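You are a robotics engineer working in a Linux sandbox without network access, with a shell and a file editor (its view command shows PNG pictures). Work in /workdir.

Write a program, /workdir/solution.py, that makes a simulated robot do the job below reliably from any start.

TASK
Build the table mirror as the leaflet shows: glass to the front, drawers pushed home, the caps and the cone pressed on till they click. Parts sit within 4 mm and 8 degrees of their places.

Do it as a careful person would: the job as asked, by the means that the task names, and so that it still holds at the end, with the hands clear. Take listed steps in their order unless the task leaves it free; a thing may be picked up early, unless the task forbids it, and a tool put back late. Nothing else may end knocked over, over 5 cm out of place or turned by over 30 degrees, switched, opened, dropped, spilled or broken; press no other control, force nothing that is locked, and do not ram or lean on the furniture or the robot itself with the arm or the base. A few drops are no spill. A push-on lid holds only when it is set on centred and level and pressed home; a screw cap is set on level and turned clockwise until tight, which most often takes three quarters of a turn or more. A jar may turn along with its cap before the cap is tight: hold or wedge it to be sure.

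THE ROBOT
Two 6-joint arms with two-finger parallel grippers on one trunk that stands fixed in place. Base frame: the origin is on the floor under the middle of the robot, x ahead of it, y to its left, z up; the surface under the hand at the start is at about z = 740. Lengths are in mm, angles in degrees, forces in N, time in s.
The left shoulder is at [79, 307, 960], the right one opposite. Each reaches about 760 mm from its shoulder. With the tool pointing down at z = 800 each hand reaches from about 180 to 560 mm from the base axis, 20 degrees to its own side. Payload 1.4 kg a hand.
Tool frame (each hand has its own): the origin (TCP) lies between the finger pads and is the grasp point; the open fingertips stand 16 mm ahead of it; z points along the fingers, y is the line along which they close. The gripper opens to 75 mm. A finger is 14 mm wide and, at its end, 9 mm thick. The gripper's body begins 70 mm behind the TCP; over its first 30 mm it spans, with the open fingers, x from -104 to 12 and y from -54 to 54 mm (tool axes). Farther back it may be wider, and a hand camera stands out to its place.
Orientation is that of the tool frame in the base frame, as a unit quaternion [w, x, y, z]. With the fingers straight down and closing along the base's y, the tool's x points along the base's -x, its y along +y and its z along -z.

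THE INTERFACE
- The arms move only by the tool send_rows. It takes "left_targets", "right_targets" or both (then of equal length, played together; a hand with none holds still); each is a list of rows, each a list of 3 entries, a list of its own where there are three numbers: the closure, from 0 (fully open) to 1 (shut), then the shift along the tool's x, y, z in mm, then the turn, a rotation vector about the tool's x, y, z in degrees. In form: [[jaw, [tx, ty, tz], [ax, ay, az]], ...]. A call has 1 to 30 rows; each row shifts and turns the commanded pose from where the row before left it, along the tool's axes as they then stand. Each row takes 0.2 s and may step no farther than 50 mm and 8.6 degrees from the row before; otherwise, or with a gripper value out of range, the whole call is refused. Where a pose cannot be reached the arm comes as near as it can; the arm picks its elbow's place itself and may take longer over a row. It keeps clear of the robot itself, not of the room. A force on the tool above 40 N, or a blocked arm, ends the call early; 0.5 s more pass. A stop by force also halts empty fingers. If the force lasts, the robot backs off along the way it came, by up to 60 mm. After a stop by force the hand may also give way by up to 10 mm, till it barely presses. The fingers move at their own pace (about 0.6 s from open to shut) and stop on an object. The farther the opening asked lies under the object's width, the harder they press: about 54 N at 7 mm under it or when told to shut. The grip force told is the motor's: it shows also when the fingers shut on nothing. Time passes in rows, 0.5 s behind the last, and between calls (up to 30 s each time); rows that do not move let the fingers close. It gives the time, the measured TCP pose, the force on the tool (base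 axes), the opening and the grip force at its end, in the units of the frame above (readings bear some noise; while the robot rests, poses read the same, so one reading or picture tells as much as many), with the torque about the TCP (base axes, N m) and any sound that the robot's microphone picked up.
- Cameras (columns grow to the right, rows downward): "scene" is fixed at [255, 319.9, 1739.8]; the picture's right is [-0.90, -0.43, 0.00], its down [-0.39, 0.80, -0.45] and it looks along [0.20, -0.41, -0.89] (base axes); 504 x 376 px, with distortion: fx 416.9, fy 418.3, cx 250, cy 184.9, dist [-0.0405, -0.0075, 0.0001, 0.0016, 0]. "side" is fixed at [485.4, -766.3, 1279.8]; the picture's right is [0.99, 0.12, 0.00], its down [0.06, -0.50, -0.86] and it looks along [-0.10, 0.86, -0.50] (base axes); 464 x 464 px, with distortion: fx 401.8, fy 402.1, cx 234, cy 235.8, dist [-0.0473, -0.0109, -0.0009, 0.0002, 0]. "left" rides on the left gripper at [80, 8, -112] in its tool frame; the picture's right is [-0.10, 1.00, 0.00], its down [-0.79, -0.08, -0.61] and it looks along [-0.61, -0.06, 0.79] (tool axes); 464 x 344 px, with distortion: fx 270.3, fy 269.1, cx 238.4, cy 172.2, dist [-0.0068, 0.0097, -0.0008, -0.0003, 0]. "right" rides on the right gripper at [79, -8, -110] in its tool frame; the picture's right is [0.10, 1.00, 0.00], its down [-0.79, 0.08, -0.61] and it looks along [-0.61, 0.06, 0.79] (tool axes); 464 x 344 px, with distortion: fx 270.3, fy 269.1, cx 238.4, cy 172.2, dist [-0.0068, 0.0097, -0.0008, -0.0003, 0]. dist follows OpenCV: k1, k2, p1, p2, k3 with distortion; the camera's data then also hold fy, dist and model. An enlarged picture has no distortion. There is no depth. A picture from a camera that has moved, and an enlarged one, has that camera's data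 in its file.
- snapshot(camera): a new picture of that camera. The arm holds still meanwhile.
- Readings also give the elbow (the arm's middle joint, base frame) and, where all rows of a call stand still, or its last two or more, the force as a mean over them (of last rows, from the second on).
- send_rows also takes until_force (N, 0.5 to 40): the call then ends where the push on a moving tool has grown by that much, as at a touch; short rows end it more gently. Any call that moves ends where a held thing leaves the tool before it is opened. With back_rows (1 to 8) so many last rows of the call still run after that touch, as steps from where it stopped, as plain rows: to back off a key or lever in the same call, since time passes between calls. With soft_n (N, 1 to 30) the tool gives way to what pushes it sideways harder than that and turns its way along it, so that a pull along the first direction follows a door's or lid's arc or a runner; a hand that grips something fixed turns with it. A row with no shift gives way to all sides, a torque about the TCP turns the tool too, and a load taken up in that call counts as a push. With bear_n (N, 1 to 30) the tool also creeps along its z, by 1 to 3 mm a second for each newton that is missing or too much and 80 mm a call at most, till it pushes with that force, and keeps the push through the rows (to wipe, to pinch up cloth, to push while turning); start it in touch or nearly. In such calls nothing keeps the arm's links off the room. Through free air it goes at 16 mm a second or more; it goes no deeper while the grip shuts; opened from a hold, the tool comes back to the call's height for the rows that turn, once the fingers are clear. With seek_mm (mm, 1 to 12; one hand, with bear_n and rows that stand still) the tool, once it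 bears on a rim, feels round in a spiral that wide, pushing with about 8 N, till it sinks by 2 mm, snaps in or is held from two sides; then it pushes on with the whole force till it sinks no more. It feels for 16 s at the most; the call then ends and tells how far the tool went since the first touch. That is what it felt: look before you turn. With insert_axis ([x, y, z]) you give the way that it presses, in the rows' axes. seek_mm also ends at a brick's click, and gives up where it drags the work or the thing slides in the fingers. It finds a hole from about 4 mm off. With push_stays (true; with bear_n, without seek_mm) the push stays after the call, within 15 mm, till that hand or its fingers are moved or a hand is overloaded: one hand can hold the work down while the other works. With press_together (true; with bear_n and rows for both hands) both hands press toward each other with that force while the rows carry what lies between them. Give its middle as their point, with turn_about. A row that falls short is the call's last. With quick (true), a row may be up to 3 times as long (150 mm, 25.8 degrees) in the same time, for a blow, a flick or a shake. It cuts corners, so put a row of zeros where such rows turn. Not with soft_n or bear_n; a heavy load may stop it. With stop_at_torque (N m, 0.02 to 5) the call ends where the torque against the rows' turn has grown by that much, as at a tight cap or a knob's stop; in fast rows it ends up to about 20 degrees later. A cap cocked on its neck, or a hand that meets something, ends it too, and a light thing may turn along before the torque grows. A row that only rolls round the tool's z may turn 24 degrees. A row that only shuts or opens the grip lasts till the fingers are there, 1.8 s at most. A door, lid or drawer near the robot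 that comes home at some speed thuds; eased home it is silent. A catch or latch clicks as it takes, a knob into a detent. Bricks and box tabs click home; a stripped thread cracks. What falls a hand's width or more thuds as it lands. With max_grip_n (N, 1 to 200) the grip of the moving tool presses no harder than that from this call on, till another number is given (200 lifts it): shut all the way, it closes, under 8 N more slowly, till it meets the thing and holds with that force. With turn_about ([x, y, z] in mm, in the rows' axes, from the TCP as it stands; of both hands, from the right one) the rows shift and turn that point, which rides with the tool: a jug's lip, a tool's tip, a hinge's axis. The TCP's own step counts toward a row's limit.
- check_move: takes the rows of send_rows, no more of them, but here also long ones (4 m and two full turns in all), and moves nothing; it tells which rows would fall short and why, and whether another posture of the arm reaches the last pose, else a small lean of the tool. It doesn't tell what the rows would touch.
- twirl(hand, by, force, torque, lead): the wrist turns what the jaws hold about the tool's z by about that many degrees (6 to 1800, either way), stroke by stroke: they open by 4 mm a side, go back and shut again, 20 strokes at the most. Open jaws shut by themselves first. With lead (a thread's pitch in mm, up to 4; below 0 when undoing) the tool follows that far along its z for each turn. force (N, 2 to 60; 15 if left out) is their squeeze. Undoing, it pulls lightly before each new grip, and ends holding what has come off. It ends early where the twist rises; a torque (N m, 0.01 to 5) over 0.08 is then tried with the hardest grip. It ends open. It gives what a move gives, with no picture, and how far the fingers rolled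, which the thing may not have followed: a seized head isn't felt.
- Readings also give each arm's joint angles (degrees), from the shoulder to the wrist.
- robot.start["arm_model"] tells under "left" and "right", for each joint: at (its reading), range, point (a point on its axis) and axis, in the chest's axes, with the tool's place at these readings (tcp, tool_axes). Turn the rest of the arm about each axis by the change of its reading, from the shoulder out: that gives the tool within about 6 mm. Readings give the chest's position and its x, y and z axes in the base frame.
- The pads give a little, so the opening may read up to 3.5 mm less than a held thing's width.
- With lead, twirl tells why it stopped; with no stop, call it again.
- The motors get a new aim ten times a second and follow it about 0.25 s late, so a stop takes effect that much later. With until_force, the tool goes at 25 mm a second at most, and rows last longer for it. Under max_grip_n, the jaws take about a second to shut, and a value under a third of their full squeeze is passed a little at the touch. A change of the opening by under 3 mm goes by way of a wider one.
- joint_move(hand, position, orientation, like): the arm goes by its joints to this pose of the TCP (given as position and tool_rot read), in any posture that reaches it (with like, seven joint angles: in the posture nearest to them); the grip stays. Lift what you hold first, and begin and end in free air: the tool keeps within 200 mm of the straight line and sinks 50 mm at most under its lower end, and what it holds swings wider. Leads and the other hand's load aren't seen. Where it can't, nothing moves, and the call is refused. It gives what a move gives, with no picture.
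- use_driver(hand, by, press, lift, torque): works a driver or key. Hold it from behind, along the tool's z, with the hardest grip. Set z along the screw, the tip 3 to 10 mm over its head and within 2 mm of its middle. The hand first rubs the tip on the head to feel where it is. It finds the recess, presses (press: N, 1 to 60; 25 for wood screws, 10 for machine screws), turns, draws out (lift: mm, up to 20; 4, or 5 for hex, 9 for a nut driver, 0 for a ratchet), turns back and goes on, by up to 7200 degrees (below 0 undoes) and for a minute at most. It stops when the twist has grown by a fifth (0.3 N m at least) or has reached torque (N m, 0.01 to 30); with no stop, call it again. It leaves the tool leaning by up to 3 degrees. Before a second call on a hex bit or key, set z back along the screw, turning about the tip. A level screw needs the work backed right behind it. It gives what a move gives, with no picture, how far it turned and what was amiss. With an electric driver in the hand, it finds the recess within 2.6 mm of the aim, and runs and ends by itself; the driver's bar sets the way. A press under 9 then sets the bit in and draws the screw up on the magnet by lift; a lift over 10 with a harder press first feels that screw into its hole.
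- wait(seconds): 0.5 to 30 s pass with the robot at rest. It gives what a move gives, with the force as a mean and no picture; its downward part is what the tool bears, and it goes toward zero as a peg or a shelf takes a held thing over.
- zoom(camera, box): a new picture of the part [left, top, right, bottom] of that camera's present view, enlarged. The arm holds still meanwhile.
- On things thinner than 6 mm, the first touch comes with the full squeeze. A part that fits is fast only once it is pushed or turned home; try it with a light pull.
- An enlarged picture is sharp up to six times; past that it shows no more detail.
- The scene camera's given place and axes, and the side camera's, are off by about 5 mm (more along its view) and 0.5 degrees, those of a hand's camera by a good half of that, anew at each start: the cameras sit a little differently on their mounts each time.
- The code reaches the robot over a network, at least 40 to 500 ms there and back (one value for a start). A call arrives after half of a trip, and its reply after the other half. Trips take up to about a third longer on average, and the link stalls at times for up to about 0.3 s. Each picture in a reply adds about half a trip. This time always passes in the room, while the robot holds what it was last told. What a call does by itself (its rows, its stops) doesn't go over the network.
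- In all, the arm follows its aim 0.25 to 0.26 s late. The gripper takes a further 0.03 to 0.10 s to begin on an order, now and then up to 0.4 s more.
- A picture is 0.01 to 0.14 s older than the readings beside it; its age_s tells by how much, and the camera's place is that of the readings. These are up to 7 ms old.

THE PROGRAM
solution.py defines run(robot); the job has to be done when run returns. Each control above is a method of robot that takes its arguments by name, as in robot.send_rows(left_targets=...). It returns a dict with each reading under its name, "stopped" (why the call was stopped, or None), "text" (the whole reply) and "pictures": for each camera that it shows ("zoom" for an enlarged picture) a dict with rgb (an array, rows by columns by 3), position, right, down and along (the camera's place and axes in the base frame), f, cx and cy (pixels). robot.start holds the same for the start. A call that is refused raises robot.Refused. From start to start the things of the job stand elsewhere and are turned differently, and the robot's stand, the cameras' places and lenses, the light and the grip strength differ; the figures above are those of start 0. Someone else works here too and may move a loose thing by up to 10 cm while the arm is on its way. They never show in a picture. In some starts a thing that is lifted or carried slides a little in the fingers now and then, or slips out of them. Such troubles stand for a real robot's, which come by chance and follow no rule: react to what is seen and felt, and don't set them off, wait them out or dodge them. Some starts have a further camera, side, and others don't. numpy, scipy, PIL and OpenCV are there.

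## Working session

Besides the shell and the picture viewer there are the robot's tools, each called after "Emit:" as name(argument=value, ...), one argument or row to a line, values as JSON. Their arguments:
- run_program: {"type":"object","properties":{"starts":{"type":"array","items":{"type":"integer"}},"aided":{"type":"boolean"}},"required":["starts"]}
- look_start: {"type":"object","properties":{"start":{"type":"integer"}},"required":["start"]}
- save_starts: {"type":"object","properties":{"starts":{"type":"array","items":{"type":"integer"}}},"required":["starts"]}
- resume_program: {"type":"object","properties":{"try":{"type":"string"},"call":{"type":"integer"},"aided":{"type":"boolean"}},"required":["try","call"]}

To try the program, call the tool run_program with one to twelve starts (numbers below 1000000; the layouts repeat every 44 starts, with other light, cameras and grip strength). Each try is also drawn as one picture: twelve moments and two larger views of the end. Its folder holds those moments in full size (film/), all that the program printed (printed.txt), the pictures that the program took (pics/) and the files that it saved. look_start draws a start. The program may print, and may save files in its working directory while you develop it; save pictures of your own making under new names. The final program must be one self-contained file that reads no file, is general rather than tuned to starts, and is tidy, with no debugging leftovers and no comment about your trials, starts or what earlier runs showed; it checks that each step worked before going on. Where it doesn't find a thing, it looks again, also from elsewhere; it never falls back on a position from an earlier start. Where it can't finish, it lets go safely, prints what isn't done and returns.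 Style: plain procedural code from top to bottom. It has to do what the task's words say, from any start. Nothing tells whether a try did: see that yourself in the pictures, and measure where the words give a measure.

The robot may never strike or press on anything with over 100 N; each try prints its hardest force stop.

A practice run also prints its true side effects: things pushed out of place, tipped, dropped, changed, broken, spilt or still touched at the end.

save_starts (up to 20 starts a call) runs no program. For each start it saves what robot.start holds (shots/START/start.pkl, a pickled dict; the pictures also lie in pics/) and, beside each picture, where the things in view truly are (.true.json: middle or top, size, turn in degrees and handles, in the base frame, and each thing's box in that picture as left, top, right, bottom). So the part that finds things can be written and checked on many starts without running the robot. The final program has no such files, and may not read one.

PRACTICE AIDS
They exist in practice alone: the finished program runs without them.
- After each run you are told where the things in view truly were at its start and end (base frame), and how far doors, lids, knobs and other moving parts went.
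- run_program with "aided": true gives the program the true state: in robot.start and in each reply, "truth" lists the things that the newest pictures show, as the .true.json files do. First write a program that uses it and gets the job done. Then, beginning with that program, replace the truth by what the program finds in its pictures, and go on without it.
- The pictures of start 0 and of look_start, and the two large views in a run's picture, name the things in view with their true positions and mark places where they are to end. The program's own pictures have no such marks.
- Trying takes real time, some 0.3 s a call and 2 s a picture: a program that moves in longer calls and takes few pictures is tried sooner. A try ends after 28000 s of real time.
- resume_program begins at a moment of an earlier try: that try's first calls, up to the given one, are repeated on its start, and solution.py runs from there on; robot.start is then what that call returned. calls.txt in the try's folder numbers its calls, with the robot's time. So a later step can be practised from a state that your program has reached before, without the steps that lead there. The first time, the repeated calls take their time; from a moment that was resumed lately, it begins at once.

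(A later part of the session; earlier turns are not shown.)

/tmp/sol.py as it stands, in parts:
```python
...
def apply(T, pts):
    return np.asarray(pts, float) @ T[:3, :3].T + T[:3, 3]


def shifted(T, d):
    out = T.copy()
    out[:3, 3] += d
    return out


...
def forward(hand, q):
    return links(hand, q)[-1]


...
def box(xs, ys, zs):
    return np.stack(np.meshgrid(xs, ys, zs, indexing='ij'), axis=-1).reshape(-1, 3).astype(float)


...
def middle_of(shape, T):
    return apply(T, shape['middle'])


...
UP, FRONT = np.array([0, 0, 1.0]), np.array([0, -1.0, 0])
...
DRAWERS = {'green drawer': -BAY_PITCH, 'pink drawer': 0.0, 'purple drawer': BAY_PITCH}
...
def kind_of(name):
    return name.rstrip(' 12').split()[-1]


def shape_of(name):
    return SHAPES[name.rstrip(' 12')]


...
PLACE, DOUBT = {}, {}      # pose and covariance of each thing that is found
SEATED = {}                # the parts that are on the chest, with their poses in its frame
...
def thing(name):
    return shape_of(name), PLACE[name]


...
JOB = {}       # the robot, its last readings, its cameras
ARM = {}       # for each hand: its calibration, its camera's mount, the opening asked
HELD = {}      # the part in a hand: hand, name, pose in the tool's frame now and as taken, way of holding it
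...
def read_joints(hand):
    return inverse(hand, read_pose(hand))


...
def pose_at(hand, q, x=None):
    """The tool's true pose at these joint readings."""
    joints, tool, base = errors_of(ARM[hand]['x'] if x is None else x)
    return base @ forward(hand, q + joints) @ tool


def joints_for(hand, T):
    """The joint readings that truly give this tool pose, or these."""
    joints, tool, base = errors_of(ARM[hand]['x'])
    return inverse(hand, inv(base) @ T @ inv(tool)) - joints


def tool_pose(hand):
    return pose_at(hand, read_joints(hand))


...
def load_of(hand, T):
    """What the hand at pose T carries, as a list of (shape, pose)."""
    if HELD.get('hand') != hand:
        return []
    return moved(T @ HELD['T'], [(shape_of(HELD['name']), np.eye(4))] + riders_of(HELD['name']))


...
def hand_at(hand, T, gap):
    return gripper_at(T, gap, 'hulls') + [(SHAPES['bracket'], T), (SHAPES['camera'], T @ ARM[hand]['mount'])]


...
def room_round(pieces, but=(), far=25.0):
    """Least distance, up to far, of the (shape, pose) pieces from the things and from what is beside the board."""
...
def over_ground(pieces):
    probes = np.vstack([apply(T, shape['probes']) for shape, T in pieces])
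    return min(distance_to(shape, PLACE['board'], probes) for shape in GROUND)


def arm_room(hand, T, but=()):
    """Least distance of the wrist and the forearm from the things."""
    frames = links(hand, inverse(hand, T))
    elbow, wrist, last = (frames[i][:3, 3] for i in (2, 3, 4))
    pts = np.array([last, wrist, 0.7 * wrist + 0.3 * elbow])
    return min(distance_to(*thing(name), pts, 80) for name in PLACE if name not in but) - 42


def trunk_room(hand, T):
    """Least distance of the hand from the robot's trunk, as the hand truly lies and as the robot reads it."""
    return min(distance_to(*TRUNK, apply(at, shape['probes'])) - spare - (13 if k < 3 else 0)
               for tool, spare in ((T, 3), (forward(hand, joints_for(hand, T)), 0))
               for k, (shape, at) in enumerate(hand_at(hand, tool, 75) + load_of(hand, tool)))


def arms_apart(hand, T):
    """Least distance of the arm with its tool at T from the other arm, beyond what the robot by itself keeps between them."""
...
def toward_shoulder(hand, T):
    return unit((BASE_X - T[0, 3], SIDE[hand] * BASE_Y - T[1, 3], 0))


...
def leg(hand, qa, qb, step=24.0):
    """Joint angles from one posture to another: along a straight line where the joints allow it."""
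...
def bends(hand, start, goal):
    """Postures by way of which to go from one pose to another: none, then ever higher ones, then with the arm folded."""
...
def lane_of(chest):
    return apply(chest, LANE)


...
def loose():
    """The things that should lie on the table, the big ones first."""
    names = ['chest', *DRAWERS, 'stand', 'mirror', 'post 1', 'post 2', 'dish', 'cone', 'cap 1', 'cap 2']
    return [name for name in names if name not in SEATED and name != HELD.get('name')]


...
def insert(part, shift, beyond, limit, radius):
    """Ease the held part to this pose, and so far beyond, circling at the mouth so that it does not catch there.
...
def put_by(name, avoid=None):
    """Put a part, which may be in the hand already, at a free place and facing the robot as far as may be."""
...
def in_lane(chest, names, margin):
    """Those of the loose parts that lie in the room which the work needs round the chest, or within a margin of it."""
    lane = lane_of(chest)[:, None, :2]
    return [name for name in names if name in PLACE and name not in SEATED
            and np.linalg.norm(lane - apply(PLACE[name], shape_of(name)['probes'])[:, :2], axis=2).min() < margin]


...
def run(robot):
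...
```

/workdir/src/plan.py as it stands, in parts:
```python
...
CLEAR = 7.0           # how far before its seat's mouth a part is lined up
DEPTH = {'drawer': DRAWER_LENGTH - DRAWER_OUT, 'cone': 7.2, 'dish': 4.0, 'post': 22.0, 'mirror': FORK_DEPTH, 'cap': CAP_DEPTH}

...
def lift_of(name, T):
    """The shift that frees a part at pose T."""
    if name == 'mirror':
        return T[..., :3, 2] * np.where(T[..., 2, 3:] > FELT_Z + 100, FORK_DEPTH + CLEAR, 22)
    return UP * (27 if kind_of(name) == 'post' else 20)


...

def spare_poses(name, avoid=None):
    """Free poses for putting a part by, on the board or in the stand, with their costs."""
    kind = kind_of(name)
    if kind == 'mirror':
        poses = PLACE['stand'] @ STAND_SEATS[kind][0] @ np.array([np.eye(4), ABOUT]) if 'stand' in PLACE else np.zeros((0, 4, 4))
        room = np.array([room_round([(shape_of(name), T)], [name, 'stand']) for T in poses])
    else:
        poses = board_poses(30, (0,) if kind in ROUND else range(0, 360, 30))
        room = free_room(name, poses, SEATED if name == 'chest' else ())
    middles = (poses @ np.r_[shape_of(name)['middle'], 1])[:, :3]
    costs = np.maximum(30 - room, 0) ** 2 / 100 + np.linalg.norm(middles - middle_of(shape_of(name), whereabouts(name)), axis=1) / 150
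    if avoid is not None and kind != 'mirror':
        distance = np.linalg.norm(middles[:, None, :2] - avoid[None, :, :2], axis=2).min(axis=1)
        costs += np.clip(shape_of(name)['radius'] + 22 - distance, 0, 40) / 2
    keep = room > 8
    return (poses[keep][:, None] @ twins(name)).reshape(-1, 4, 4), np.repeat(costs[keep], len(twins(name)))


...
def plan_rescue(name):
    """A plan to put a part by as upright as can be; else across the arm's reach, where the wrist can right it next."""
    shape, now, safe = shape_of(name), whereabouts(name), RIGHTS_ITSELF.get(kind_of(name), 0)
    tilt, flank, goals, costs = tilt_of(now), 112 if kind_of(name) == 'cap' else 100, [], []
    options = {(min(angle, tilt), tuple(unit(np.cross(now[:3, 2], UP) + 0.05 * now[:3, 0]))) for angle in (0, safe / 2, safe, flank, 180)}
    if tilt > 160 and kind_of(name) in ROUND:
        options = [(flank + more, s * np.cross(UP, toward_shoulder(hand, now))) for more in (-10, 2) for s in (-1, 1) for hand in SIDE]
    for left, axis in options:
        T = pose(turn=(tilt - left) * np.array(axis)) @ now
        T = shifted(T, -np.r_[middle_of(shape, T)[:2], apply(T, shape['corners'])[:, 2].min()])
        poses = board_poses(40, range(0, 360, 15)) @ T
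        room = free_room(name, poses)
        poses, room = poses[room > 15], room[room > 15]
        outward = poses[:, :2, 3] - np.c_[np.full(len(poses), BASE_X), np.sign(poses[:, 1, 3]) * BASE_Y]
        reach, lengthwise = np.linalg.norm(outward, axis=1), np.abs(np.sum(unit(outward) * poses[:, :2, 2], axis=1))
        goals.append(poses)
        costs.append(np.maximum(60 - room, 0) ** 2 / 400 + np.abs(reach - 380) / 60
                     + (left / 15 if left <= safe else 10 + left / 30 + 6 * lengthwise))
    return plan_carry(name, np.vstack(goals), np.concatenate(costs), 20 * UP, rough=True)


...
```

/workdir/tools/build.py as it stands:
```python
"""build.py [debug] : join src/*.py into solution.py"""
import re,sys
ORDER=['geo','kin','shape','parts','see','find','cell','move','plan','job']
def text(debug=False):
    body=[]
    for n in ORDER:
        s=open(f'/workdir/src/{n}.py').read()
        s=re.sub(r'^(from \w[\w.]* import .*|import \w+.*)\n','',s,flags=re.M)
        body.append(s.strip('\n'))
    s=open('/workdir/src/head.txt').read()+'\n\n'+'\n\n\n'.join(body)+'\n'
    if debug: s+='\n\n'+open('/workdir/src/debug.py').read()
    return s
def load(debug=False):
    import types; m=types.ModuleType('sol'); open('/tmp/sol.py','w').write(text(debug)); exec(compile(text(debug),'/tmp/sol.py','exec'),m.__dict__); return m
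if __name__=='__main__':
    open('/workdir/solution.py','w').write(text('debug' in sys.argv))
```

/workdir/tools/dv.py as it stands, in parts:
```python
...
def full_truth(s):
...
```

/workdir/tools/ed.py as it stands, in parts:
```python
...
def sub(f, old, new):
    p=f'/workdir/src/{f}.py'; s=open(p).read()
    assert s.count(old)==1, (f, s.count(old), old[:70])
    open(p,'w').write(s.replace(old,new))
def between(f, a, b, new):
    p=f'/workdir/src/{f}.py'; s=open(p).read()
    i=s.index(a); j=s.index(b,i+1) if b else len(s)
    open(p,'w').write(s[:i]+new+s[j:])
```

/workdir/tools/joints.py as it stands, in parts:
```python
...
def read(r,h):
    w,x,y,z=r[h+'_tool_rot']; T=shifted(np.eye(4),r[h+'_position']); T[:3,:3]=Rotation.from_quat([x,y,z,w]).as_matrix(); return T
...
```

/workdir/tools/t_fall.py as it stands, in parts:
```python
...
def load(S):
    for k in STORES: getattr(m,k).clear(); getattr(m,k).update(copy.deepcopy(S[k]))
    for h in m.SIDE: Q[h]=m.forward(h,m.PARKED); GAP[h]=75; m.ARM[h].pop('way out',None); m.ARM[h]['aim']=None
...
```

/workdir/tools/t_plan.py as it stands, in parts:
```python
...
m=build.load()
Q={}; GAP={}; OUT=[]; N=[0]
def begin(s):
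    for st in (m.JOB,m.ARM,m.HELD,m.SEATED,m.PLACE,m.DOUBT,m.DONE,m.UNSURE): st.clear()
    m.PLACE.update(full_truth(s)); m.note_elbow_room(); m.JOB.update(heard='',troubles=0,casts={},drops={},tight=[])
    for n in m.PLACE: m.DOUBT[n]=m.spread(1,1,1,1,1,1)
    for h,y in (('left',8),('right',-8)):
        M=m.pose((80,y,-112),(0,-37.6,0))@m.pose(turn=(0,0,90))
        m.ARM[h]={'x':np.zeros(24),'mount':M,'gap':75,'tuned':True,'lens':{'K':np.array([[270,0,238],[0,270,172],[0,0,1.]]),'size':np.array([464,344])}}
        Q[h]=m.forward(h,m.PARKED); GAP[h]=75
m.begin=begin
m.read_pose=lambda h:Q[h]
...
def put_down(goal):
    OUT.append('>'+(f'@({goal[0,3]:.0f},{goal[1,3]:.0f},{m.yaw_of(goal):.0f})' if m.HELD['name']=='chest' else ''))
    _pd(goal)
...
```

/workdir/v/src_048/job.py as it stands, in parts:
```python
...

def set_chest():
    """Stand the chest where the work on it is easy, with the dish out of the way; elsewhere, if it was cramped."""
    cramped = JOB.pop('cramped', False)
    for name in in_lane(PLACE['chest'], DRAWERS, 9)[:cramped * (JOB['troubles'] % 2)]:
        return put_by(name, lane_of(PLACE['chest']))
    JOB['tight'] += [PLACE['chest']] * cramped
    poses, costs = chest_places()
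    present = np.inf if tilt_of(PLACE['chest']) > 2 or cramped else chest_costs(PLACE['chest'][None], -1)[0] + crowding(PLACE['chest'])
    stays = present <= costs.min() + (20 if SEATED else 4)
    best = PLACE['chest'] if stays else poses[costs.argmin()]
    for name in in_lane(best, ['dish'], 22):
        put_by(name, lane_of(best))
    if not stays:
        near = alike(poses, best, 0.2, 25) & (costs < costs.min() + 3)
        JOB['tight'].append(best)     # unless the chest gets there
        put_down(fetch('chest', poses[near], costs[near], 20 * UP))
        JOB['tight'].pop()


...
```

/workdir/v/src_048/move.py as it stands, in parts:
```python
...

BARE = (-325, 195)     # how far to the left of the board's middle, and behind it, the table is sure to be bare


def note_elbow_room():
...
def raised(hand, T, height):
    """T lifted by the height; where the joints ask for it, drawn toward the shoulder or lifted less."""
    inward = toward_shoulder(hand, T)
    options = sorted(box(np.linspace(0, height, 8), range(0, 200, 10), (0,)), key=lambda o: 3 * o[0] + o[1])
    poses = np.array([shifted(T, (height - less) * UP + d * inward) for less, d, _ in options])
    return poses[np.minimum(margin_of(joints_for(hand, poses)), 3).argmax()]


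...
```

```bash
cd /workdir; export OMP_NUM_THREADS=1; python3 - <<'E'
import sys,os; sys.path.insert(0,'tools')
from dv import *
rows=[]
for s in list(range(28))+list(range(36,44)):
    W=full_truth(s)
    for n,T in W.items():
        if n not in('board','stand'): rows.append((round(middle_of(shape_of(n),T)[0]),round(T[0,3]),s,n))
print(sorted(rows)[:25])
E
grep -n "in_lane\|lane_of" src/*.py; cat tools/ed.py; cat tools/allplan.sh
```

```text
[(179, 182, 41, 'dish'), (211, 213, 38, 'dish'), (222, 222, 16, 'cap 1'), (222, 222, 16, 'cap 2'), (222, 222, 16, 'cone'), (236, 236, 21, 'cap 2'), (237, 249, 16, 'purple drawer'), (239, 239, 21, 'cone'), (240, 240, 21, 'cap 1'), (243, 204, 16, 'green drawer'), (244, 244, 22, 'cap 1'), (244, 244, 22, 'cap 2'), (244, 244, 22, 'cone'), (245, 245, 41, 'cap 1'), (245, 245, 41, 'cone'), (257, 257, 41, 'cap 2'), (259, 259, 25, 'cone'), (264, 226, 22, 'green drawer'), (264, 226, 22, 'purple drawer'), (264, 226, 41, 'green drawer'), (264, 226, 41, 'purple drawer'), (264, 264, 13, 'cap 1'), (265, 265, 1, 'cone'), (272, 272, 25, 'cap 1'), (272, 272, 25, 'cap 2')]
src/job.py:279:        put_by(HELD['name'], lane_of(PLACE['chest']) if onto else None)
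src/job.py:374:def in_lane(chest, names, margin):
src/job.py:376:    lane = lane_of(chest)[:, None, :2]
src/job.py:384:    for name in in_lane(PLACE['chest'], DRAWERS, 9)[:cramped * (JOB['troubles'] % 2)]:
src/job.py:385:        return put_by(name, lane_of(PLACE['chest']))
src/job.py:391:    for name in in_lane(best, ['dish'], 22):
src/job.py:392:        put_by(name, lane_of(best))
src/plan.py:238:def lane_of(chest):
"""sub(file, old, new): exact single replacement in src/"""
def sub(f, old, new):
    p=f'/workdir/src/{f}.py'; s=open(p).read()
    assert s.count(old)==1, (f, s.count(old), old[:70])
    open(p,'w').write(s.replace(old,new))
def between(f, a, b, new):
    p=f'/workdir/src/{f}.py'; s=open(p).read()
    i=s.index(a); j=s.index(b,i+1) if b else len(s)
    open(p,'w').write(s[:i]+new+s[j:])
export OMP_NUM_THREADS=1; cd /workdir; L=$(ls shots | sort -n | awk '$1<44'); (python3 tools/t_plan.py $(echo "$L" | awk 'NR%2==1') > /tmp/p1.txt 2>&1 &  python3 tools/t_plan.py $(echo "$L" | awk 'NR%2==0') > /tmp/p2.txt 2>&1; wait); cat /tmp/p1.txt /tmp/p2.txt | sort -n | sed 's/\( LIM\)\+/ LIM/g; s/\[The mirror is built.\]/OK/; s/ cannot be brought to its place/ NO/g; s/ \/[lr]\[[^]]*\]//g; s/:[LR]p-\?[0-9]*\(l[0-9]*\)\?c/:/g; s/ [a-z ]\{4\}:[0-4]\b//g' 
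```

```bash
cd /workdir; export OMP_NUM_THREADS=1; python3 - <<'E'
import sys; sys.path.insert(0,'tools')
from ed import *
sub('plan',"""    return UP * (27 if kind_of(name) == 'post' else 20)
""","""    return UP * (27 if kind_of(name) == 'post' else 20) + np.clip(BY_TRUNK - T[..., :1, 3], 0, 25) * (0.8, 0, 0)
""")
sub('plan',"""DEPTH = {""","""BY_TRUNK = 200.0      # nearer than this, the hand must lean and lift away from the trunk
DEPTH = {""")
sub('plan',"""        distance = np.linalg.norm(middles[:, None, :2] - avoid[None, :, :2], axis=2).min(axis=1)
        costs += np.clip(shape_of(name)['radius'] + 22 - distance, 0, 40) / 2
""","""        outside = np.abs((avoid - middles[:, None]) @ poses[:, :3, :2]) - shape_of(name)['half'][:2]
        costs += np.clip(22 - outside.max(axis=2).min(axis=1), 0, 40) / 2
""")
between('job',"def in_lane(","def set_chest","""def lying_at(spots, names, margin):
    \"\"\"Those of the loose parts that lie within a margin of the spots.\"\"\"
    return [name for name in names if name in PLACE and name not in SEATED
            and np.linalg.norm(spots[:, None, :2] - apply(PLACE[name], shape_of(name)['probes'])[:, :2], axis=2).min() < margin]


def clear_trunk():
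    \"\"\"Put by what lies close to the trunk, and first what stands where the hand must lean out for that.\"\"\"
    for name in [name for name in loose() if name in PLACE and middle_of(*thing(name))[0] < BY_TRUNK]:
        room = middle_of(*thing(name)) + box(range(0, 161, 10), range(-50, 51, 10), (0,))
        for other in lying_at(room, [other for other in ('chest', *DRAWERS) if other != name], 12):
            put_by(other, room)
        put_by(name)


""")
sub('job',"in_lane(PLACE['chest'], DRAWERS, 9)","lying_at(lane_of(PLACE['chest']), DRAWERS, 9)")
sub('job',"in_lane(best, ['dish'], 22)","lying_at(lane_of(best), ['dish'], 22)")
sub('job',"""    cramped = JOB.pop('cramped', False)
""","""    cramped = JOB.pop('cramped', False)
    clear_trunk()
""")
E
timeout 300 python3 tools/t_plan.py 41;  wc -l /tmp/base.txt
```

```text
41 ches:Rp24c1 >@(425,-10,-90) dish:Rp-32c9 > dish:Lp-12c5 > ches:Lp12c22 >@(371,-34,-150) purp:Lp0c8 > purp:Lp12c8 /l[-.0,.3] pink:Lp15c3 > pink:Lp30c0 /l[.3,.4] gree:Lp-12c2 > gree:Lp30c0 /r[-.6,.2] cone:Rp12c1 [Trouble: the dish cannot be put by] ches:Lp12c1 >@(251,110,-90) dish:Lp-5c1 post:Rp24c0 NOWATCH post:Rp24c0 mirr:Rp30l0c0 NOWATCH cap :Lp12c1 cap :Lp22c0 [The mirror is built.] 50s n582
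72 /tmp/base.txt
```

```bash
cd /workdir; export OMP_NUM_THREADS=1; python3 - <<'E'
s=open('tools/t_plan.py').read()
s=s.replace("""if m.HELD['name']=='chest' else ''))""","""if m.HELD['name'] in ('chest','dish') else ''))""")
s=s.replace("""        Q[h]=m.forward(h,m.PARKED); GAP[h]=75
""","""        if s>=44: m.ARM[h].update({k:ARMS[s//44%len(ARMS)][h][k] for k in ('x','mount')})
        Q[h]=m.forward(h,m.PARKED); GAP[h]=75
""").replace("full_truth(s))","full_truth(s%44))").replace("def begin(s):","import pickle; ARMS=pickle.load(open('/workdir/v/arms.pkl','rb'))\ndef begin(s):")
open('tools/t_plan.py','w').write(s)
E
timeout 500 python3 tools/t_plan.py 41 85 129 173 217 261 | sed 's/ \/[lr]\[[^]]*\]//g';  wc -l /tmp/base.txt
```

```text
41 ches:Rp24c1 >@(425,-10,-90) dish:Rp-32c9 >@(218,-10,0) dish:Lp-12c5 >@(215,-100,0) ches:Lp12c22 >@(371,-34,-150) purp:Lp0c8 > purp:Lp12c8 pink:Lp15c3 > pink:Lp30c0 gree:Lp-12c2 > gree:Lp30c0 cone:Rp12c1 [Trouble: the dish cannot be put by] ches:Lp12c1 >@(251,110,-90) dish:Lp-5c1 post:Rp24c0 NOWATCH post:Rp24c0 mirr:Rp30l0c0 NOWATCH cap :Lp12c1 cap :Lp22c0 [The mirror is built.] 52s n582
85 ches:Rp24c1 >@(425,-10,-90) dish:Rp-32c9 >@(218,-10,0) dish:Lp-12c6 >@(215,-10,-15) pink:Lp15c7 > pink:Lp12c5 purp:Lp0c6 > purp:Lp12c6 gree:Lp0c6 > gree:Lp12c6 cone:Rp12c1 dish:Lp-5c1 post:Rp24c0 post:Rp24c0 mirr:Rp30l0c0 cap :Rp22c1 cap :Lp30c1 [The mirror is built.] 31s n522
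129 ches:Rp24c1 >@(425,-10,-90) dish:Rp-32c9 >@(218,-10,0) dish:Rp-12c3 >@(215,-100,0) ches:Lp12c22 >@(371,-34,-150) purp:Rp0c8 > purp:Lp12c8 pink:Lp15c3 > pink:Lp30c0 gree:Lp-12c2 > gree:Lp30c0 cone:Rp12c1 [Trouble: the dish cannot be put by] ches:Lp12c1 >@(251,110,-90) dish:Lp-12c1 post:Rp24c0 NOWATCH post:Rp24c0 mirr:Rp30l0c0 NOWATCH cap :Lp12c1 cap :Lp22c0 [The mirror is built.] 51s n581
173 ches:Rp24c1 >@(425,-10,-90) dish:Rp-32c9 >@(294,-87,105) [Trouble: the right hand has no free way] >@(256,-13,-68) ches:Lp12c0 >@(425,-10,-90) [Trouble: the chest cannot be brought to its place] dish:Lp-12c2 >@(215,-100,0) ches:Lp12c23 >@(371,-34,-150) purp:Lp0c11 > purp:Lp12c10 pink:Lp15c3 > pink:Lp30c0 gree:Lp-12c2 > gree:Lp30c0 cone:Rp12c1 [Trouble: the dish cannot be put by] ches:Lp12c1 >@(251,110,-90) dish:Lp-5c1 post:Rp24c0 NOWATCH post:Rp24c0 mirr:Rp30l0c0 NOWATCH cap :Rp12c1 NOWATCH cap :Rp30c1 NOWATCH [The mirror is built.] 95s n595
217 ches:Rp24c1 >@(425,-10,-90) dish:Rp-32c9 >@(218,-10,0) dish:Lp-12c8 >@(215,-100,0) ches:Lp12c22 >@(371,-34,-150) purp:Lp0c9 > purp:Lp12c8 pink:Lp15c3 > pink:Lp30c0 gree:Lp-12c2 > gree:Lp30c0 cone:Rp12c1 [Trouble: the dish cannot be put by] ches:Lp12c1 >@(251,110,-90) dish:Lp-5c1 post:Rp24c0 NOWATCH post:Rp24c0 mirr:Rp30l0c0 NOWATCH cap :Rp12c1 NOWATCH cap :Rp30c1 NOWATCH [The mirror is built.] 59s n564
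261 ches:Rp12c0 >@(425,-10,-90) dish:Lp-32c9 >@(218,-10,0) dish:Lp-12c7 >@(215,-100,0) ches:Lp12c22 >@(371,-34,-150) purp:Lp0c9 > purp:Lp12c8 pink:Lp15c3 > pink:Lp30c0 gree:Lp-12c2 > gree:Lp30c0 cone:Rp-5c2 [Trouble: the dish cannot be put by] ches:Lp12c1 >@(251,122,-90) dish:Lp-5c1 post:Rp24c0 NOWATCH post:Rp24c0 mirr:Rp30l0c0 NOWATCH cap :Rp-12c2 NOWATCH cap :Lp22c0 [The mirror is built.] 52s n567
102 /tmp/base.txt
```

```bash
cd /workdir; export OMP_NUM_THREADS=1; python3 - <<'E'
import sys; sys.path.insert(0,'tools')
from ed import *
sub('plan',"""    if avoid is not None and kind != 'mirror':
""","""    costs += hemmed_in(middles)
    if avoid is not None and kind != 'mirror':
""")
sub('plan',"""def spare_poses(name, avoid=None):""",'''def hemmed_in(spots):
    """Cost of putting a part near the trunk, where few grips are left to take it again."""
    return np.maximum(BY_TRUNK + 50 - spots[:, 0], 0) / 5


def spare_poses(name, avoid=None):''')
sub('plan',"np.abs(reach - 380) / 60\n","np.abs(reach - 380) / 60 + hemmed_in(poses[:, :3, 3])\n")
E
cat /tmp/base.txt | grep -v "missing \[\]"; timeout 500 python3 tools/t_plan.py 41 85 129 > /tmp/p1.txt & timeout 500 python3 tools/t_plan.py 173 217 261 > /tmp/p2.txt; wait; cat /tmp/p1.txt /tmp/p2.txt | sed 's/ \/[lr]\[[^]]*\]//g';  wc -l /tmp/base.txt
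```

```text
036_start71 missing ['chest'] dish (array([366.3,  63.4, 755.8]), [-0.0, -0.0, 1.0]) 5s
41 ches:Rp24c1 >@(425,-10,-90) dish:Rp-32c9 >@(294,-87,105) dish:Lp22c5 >@(455,140,75) ches:Lp12c22 >@(371,-34,-150) purp:Lp0c8 > purp:Lp12c8 pink:Lp0c4 > pink:Lp30c0 gree:Lp-12c2 > gree:Lp24c1 cone:Rp12c1 dish:Lp12c0 post:Rp24c0 post:Rp24c0 mirr:Rp15l0c0 cap :Rp12c1 cap :Rp22c0 [The mirror is built.] 48s n545
85 ches:Rp24c1 >@(425,-10,-90) dish:Rp-32c9 >@(294,-87,105) dish:Lp30c3 >@(365,170,-15) pink:Lp12c9 purp:Lp0c6 > purp:Lp12c6 gree:Lp0c6 > gree:Lp12c6 cone:Rp12c1 dish:Lp12c0 post:Rp24c0 post:Rp24c0 mirr:Rp30l0c0 cap :Rp22c1 cap :Lp30c1 [The mirror is built.] 36s n499
129 ches:Rp24c1 >@(425,-10,-90) dish:Rp-32c9 >@(294,-87,105) [Trouble: the right hand has no free way] >@(256,-13,-65) ches:Rp12c22 >@(371,-46,-150) gree:Lp-12c4 > gree:Lp36c2 pink:Lp15c3 > [Trouble: the pink drawer cannot be brought to its place] purp:Lp-12c2 > pink:Lp36c1 purp:Lp-12c1 > [Trouble: the purple drawer cannot be brought to its place] dish:Rp44c7 >@(425,170,15) ches:Lp12c8 >@(371,38,-50) purp:Lp0c6 > purp:Lp30c1 NOWATCH cone:Rp12c1 dish:Lp12c0 post:Rp24c0 post:Rp24c0 mirr:Lp45l9c4 cap :Lp22c1 cap :Lp22c0 [The mirror is built.] 67s n624
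173 ches:Rp24c1 >@(425,-10,-90) dish:Rp-32c9 >@(294,-87,105) [Trouble: the right hand has no free way] >@(256,-13,-68) ches:Lp12c0 >@(425,-10,-90) [Trouble: the chest cannot be brought to its place] dish:Lp-12c9 >@(215,-100,0) ches:Lp12c23 >@(371,-34,-150) purp:Lp0c11 > purp:Lp12c10 pink:Lp15c3 > pink:Lp30c0 gree:Lp-12c2 > gree:Lp30c0 cone:Rp12c1 [Trouble: the dish cannot be put by] ches:Lp12c1 >@(251,110,-90) dish:Lp-5c1 post:Rp24c0 NOWATCH post:Rp24c0 mirr:Rp30l0c0 NOWATCH cap :Rp12c1 NOWATCH cap :Rp30c1 NOWATCH [The mirror is built.] 107s n595
217 ches:Rp24c1 >@(425,-10,-90) dish:Rp-32c9 >@(294,-87,105) dish:Lp22c5 >@(455,140,75) ches:Lp12c22 >@(371,-34,-150) purp:Lp0c9 > purp:Lp12c8 pink:Lp0c4 > pink:Lp30c0 gree:Lp-12c2 > gree:Lp24c1 cone:Rp12c1 dish:Lp12c0 post:Rp24c0 post:Rp24c0 mirr:Rp15l0c0 cap :Rp12c1 cap :Rp22c0 [The mirror is built.] 37s n546
261 ches:Rp12c0 >@(425,-10,-90) dish:Lp-32c11 >@(294,27,-105) [Trouble: the left hand has no free way] >@(295,-16,-84) ches:Rp24c26 >@(371,-58,-150) gree:Lp-12c3 > gree:Lp24c1 pink:Lp15c3 > [Trouble: the pink drawer cannot be brought to its place] purp:Lp-12c2 > pink:Lp15c0 > [Trouble: the pink drawer cannot be brought to its place] dish:Rp0c5 >@(375,110,-68) ches:Lp36c35 >@(419,-34,-90) pink:Lp12c8 purp:Lp-12c7 > purp:Lp12c8 cone:Rp-5c2 dish:Rp12c0 post:Rp24c0 post:Rp24c0 mirr:Rp30l0c0 cap :Rp-12c1 cap :Lp22c0 [The mirror is built.] 60s n624
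102 /tmp/base.txt
```

```bash
cd /workdir; export OMP_NUM_THREADS=1; R=$(ls runs | grep -E '^0(3[3-9]|4[0-8])'); (timeout 900 python3 tools/t_stock.py /tmp/new.pkl $R > /tmp/new.txt 2>&1 &) ; cat > /tmp/r41.py <<'E'
import sys; sys.path.insert(0,'/workdir/tools')
import t_plan as tp, numpy as np
m=tp.m; np.set_printoptions(precision=1,suppress=True,linewidth=200)
_t=m.travel
def travel(hand,goal):
    try: _t(hand,goal)
    except m.Trouble:
        start=m.tool_pose(hand)
        def parts(T):
            p=m.hand_at(hand,T,m.ARM[hand]['gap'])+m.load_of(hand,T)
            return np.array([m.room_round(p),m.over_ground(p),m.arm_room(hand,T),m.trunk_room(hand,T),m.arms_apart(hand,T)])
        print('start',start[:3,3],start[:3,2],parts(start),m.read_joints(hand)); print('goal',goal[:3,3],goal[:3,2],parts(goal),m.joints_for(hand,goal))
        for between in m.bends(hand,start,goal):
            po=[m.read_joints(hand),*between,m.joints_for(hand,goal)]
            J=np.vstack([m.leg(hand,a,b) for a,b in zip(po,po[1:])]); P=np.array([parts(m.pose_at(hand,q)) for q in J]); i=P.min(axis=1).argmin()
            print(len(J),i,P[i],m.pose_at(hand,J[i])[:3,3])
        sys.exit()
m.travel=travel
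m.run(int(sys.argv[1]))
E
timeout 200 python3 /tmp/r41.py 129;timeout 200 python3 /tmp/r41.py 261
```

```text
start [195.  -16.  787.4] [-0.5 -0.  -0.8] [ 25.   11.3  38.    5.6 233.3] [46.3 50.2 91.7 62.6 64.  39.4]
goal [294.7 -88.8 847.1] [ 0.1 -0.5 -0.8] [ 25.   40.   38.   24.  159.8] [ 57.2  42.9  89.2  71.7 109.3 -45.5]
23 5 [ 25.   11.2  38.   -0.3 215.5] [206.3 -49.  789.3]
25 7 [ 25.   40.   38.   -2.6 215.6] [204.2 -46.9 834.3]
28 9 [ 25.   40.   38.   -2.6 213. ] [204.2 -46.9 859.3]
30 11 [ 25.   40.   38.   -2.1 206.5] [207.6 -52.6 882.7]
34 4 [ 25.   40.   38.    1.9 219.5] [191.8 -22.8 879.8]
38 4 [ 25.   40.   38.   -0.9 224.4] [189.  -28.6 879.1]
39 4 [ 25.   40.   38.   -1.3 225.7] [188.5 -29.5 877.2]
43 3 [ 25.   40.   38.  -17.  254.8] [172.1 -75.2 857.2]
start [195.  -16.  787.4] [-0.5  0.  -0.8] [ 25.   11.3  38.    5.6 193.1] [51.4 52.8 86.1 62.  66.1 46.4]
goal [294.7  28.8 847.1] [ 0.1  0.5 -0.8] [25.  40.  38.  24.  91.8] [ 63.8  53.9  69.1  80.9 110.9 -37. ]
26 5 [ 24.9  10.1  38.    0.9 172.9] [205.4   6.8 788. ]
29 7 [ 25.   40.   38.   -1.4 174. ] [202.8   4.5 836.2]
31 10 [ 25.   40.   38.   -3.4 170.7] [204.   11.3 859.2]
31 14 [ 25.  40.  38.  -6. 156.] [210.1  31.7 880.3]
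36 4 [ 25.   40.   38.    3.1 177.8] [193.  -11.4 879.8]
37 4 [ 25.   40.   38.    1.2 182. ] [191.1  -6.8 879.1]
37 4 [ 25.   40.   38.    0.4 183.6] [190.3  -5.  880.2]
45 4 [ 25.   40.   38.  -20.7 238.5] [163.7  61.5 867.2]
```

```bash
cd /workdir; export OMP_NUM_THREADS=1; python3 - <<'E'
import sys; sys.path.insert(0,'tools')
from ed import *
sub('plan',"""BY_TRUNK = 200.0      # nearer than this, the hand must lean and lift away from the trunk
""","")
sub('move',"""BARE = (-325, 195)     # how far to the left of the board's middle, and behind it, the table is sure to be bare
""","""BARE = (-325, 195)     # how far to the left of the board's middle, and behind it, the table is sure to be bare
BY_TRUNK = 200.0       # nearer to the robot than this, the hand must lean and lift away from the trunk
""")
sub('move','''    """T lifted by the height; where the joints ask for it, drawn toward the shoulder or lifted less."""
    inward = toward_shoulder(hand, T)
''','''    """T lifted by the height, off the trunk; where the joints ask for it, drawn toward the shoulder or lifted less."""
    inward, T = toward_shoulder(hand, T), shifted(T, (np.clip(BY_TRUNK + 30 - T[0, 3], 0, height / 2), 0, 0))
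''')
E
timeout 560 python3 tools/t_plan.py 129 173 261 305 349 393 | sed 's/ \/[lr]\[[^]]*\]//g'
```

```text
129 ches:Rp24c1 >@(425,-10,-90) dish:Rp-32c9 >@(294,-87,105) dish:Lp22c5 >@(455,140,75) ches:Lp12c22 >@(371,-34,-150) purp:Rp0c8 > purp:Lp12c8 pink:Lp0c4 > pink:Lp30c0 gree:Lp-12c2 > gree:Lp24c1 cone:Rp12c1 dish:Lp12c0 post:Rp24c0 post:Rp24c0 mirr:Rp15l0c0 cap :Rp12c1 cap :Rp22c0 [The mirror is built.] 40s n551
173 ches:Rp24c1 >@(425,-10,-90) dish:Rp-32c9 >@(294,-87,105) dish:Rp12c2 >@(275,-130,45) ches:Lp12c22 >@(371,14,-150) purp:Lp0c10 > purp:Lp12c9 pink:Lp15c3 > pink:Lp30c0 gree:Lp-12c2 > gree:Lp24c1 cone:Rp12c1 dish:Lp12c0 post:Rp24c0 post:Rp24c0 mirr:Rp15l0c0 cap :Rp12c1 cap :Rp22c0 [The mirror is built.] 32s n549
261 ches:Rp12c0 >@(425,-10,-90) dish:Lp-32c11 >@(294,27,-105) dish:Lp12c4 >@(455,140,75) ches:Lp12c22 >@(371,-34,-150) purp:Lp0c9 > purp:Lp12c8 pink:Lp0c4 > pink:Lp30c0 gree:Lp-12c2 > gree:Lp24c2 cone:Rp-5c2 dish:Lp12c0 post:Rp24c0 post:Rp24c0 mirr:Rp15l0c0 cap :Rp12c3 cap :Rp12c0 [The mirror is built.] 36s n543
305 ches:Rp24c1 >@(425,-10,-90) dish:Rp-32c9 >@(294,-87,105) dish:Lp22c4 >@(455,140,-90) ches:Lp12c22 >@(371,-46,-150) purp:Lp0c10 > purp:Lp6c9 pink:Lp0c4 > pink:Lp30c0 gree:Lp-12c2 > gree:Lp24c1 cone:Rp12c1 dish:Lp12c0 post:Rp24c0 post:Rp24c0 mirr:Rp15l0c0 cap :Rp22c1 cap :Rp12c0 [The mirror is built.] 40s n540
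349 ches:Rp24c1 >@(425,-10,-90) dish:Rp-32c9 >@(294,-87,105) dish:Rp-5c7 >@(245,-130,60) ches:Lp12c22 >@(371,-22,-150) gree:Lp0c10 > gree:Lp42c7 purp:Lp-12c8 > purp:Lp12c8 pink:Lp15c3 > pink:Lp30c0 cone:Rp12c1 dish:Rp30c2 post:Rp24c0 post:Rp24c0 mirr:Rp15l0c0 cap :Rp12c1 cap :Rp12c0 [The mirror is built.] 55s n542
393 ches:Rp24c1 >@(425,-10,-90) dish:Rp-32c9 >@(294,-87,105) dish:Lp22c5 >@(455,140,75) ches:Rp12c21 >@(371,-34,-150) purp:Lp0c8 > purp:Lp12c8 pink:Lp0c4 > pink:Lp30c0 gree:Lp0c2 > gree:Lp30c0 cone:Rp12c1 dish:Lp12c0 post:Rp24c0 post:Rp24c0 mirr:Rp15l0c0 cap :Rp12c1 cap :Rp22c0 [The mirror is built.] 35s n542
```

```bash
cd /workdir; python3 tools/build.py debug; rm -rf v/src_050; cp -r src v/src_050; ls hook.py; wc -l /tmp/new.txt
```

```text
53 /tmp/new.txtls: cannot access 'hook.py': No such file or directory
```

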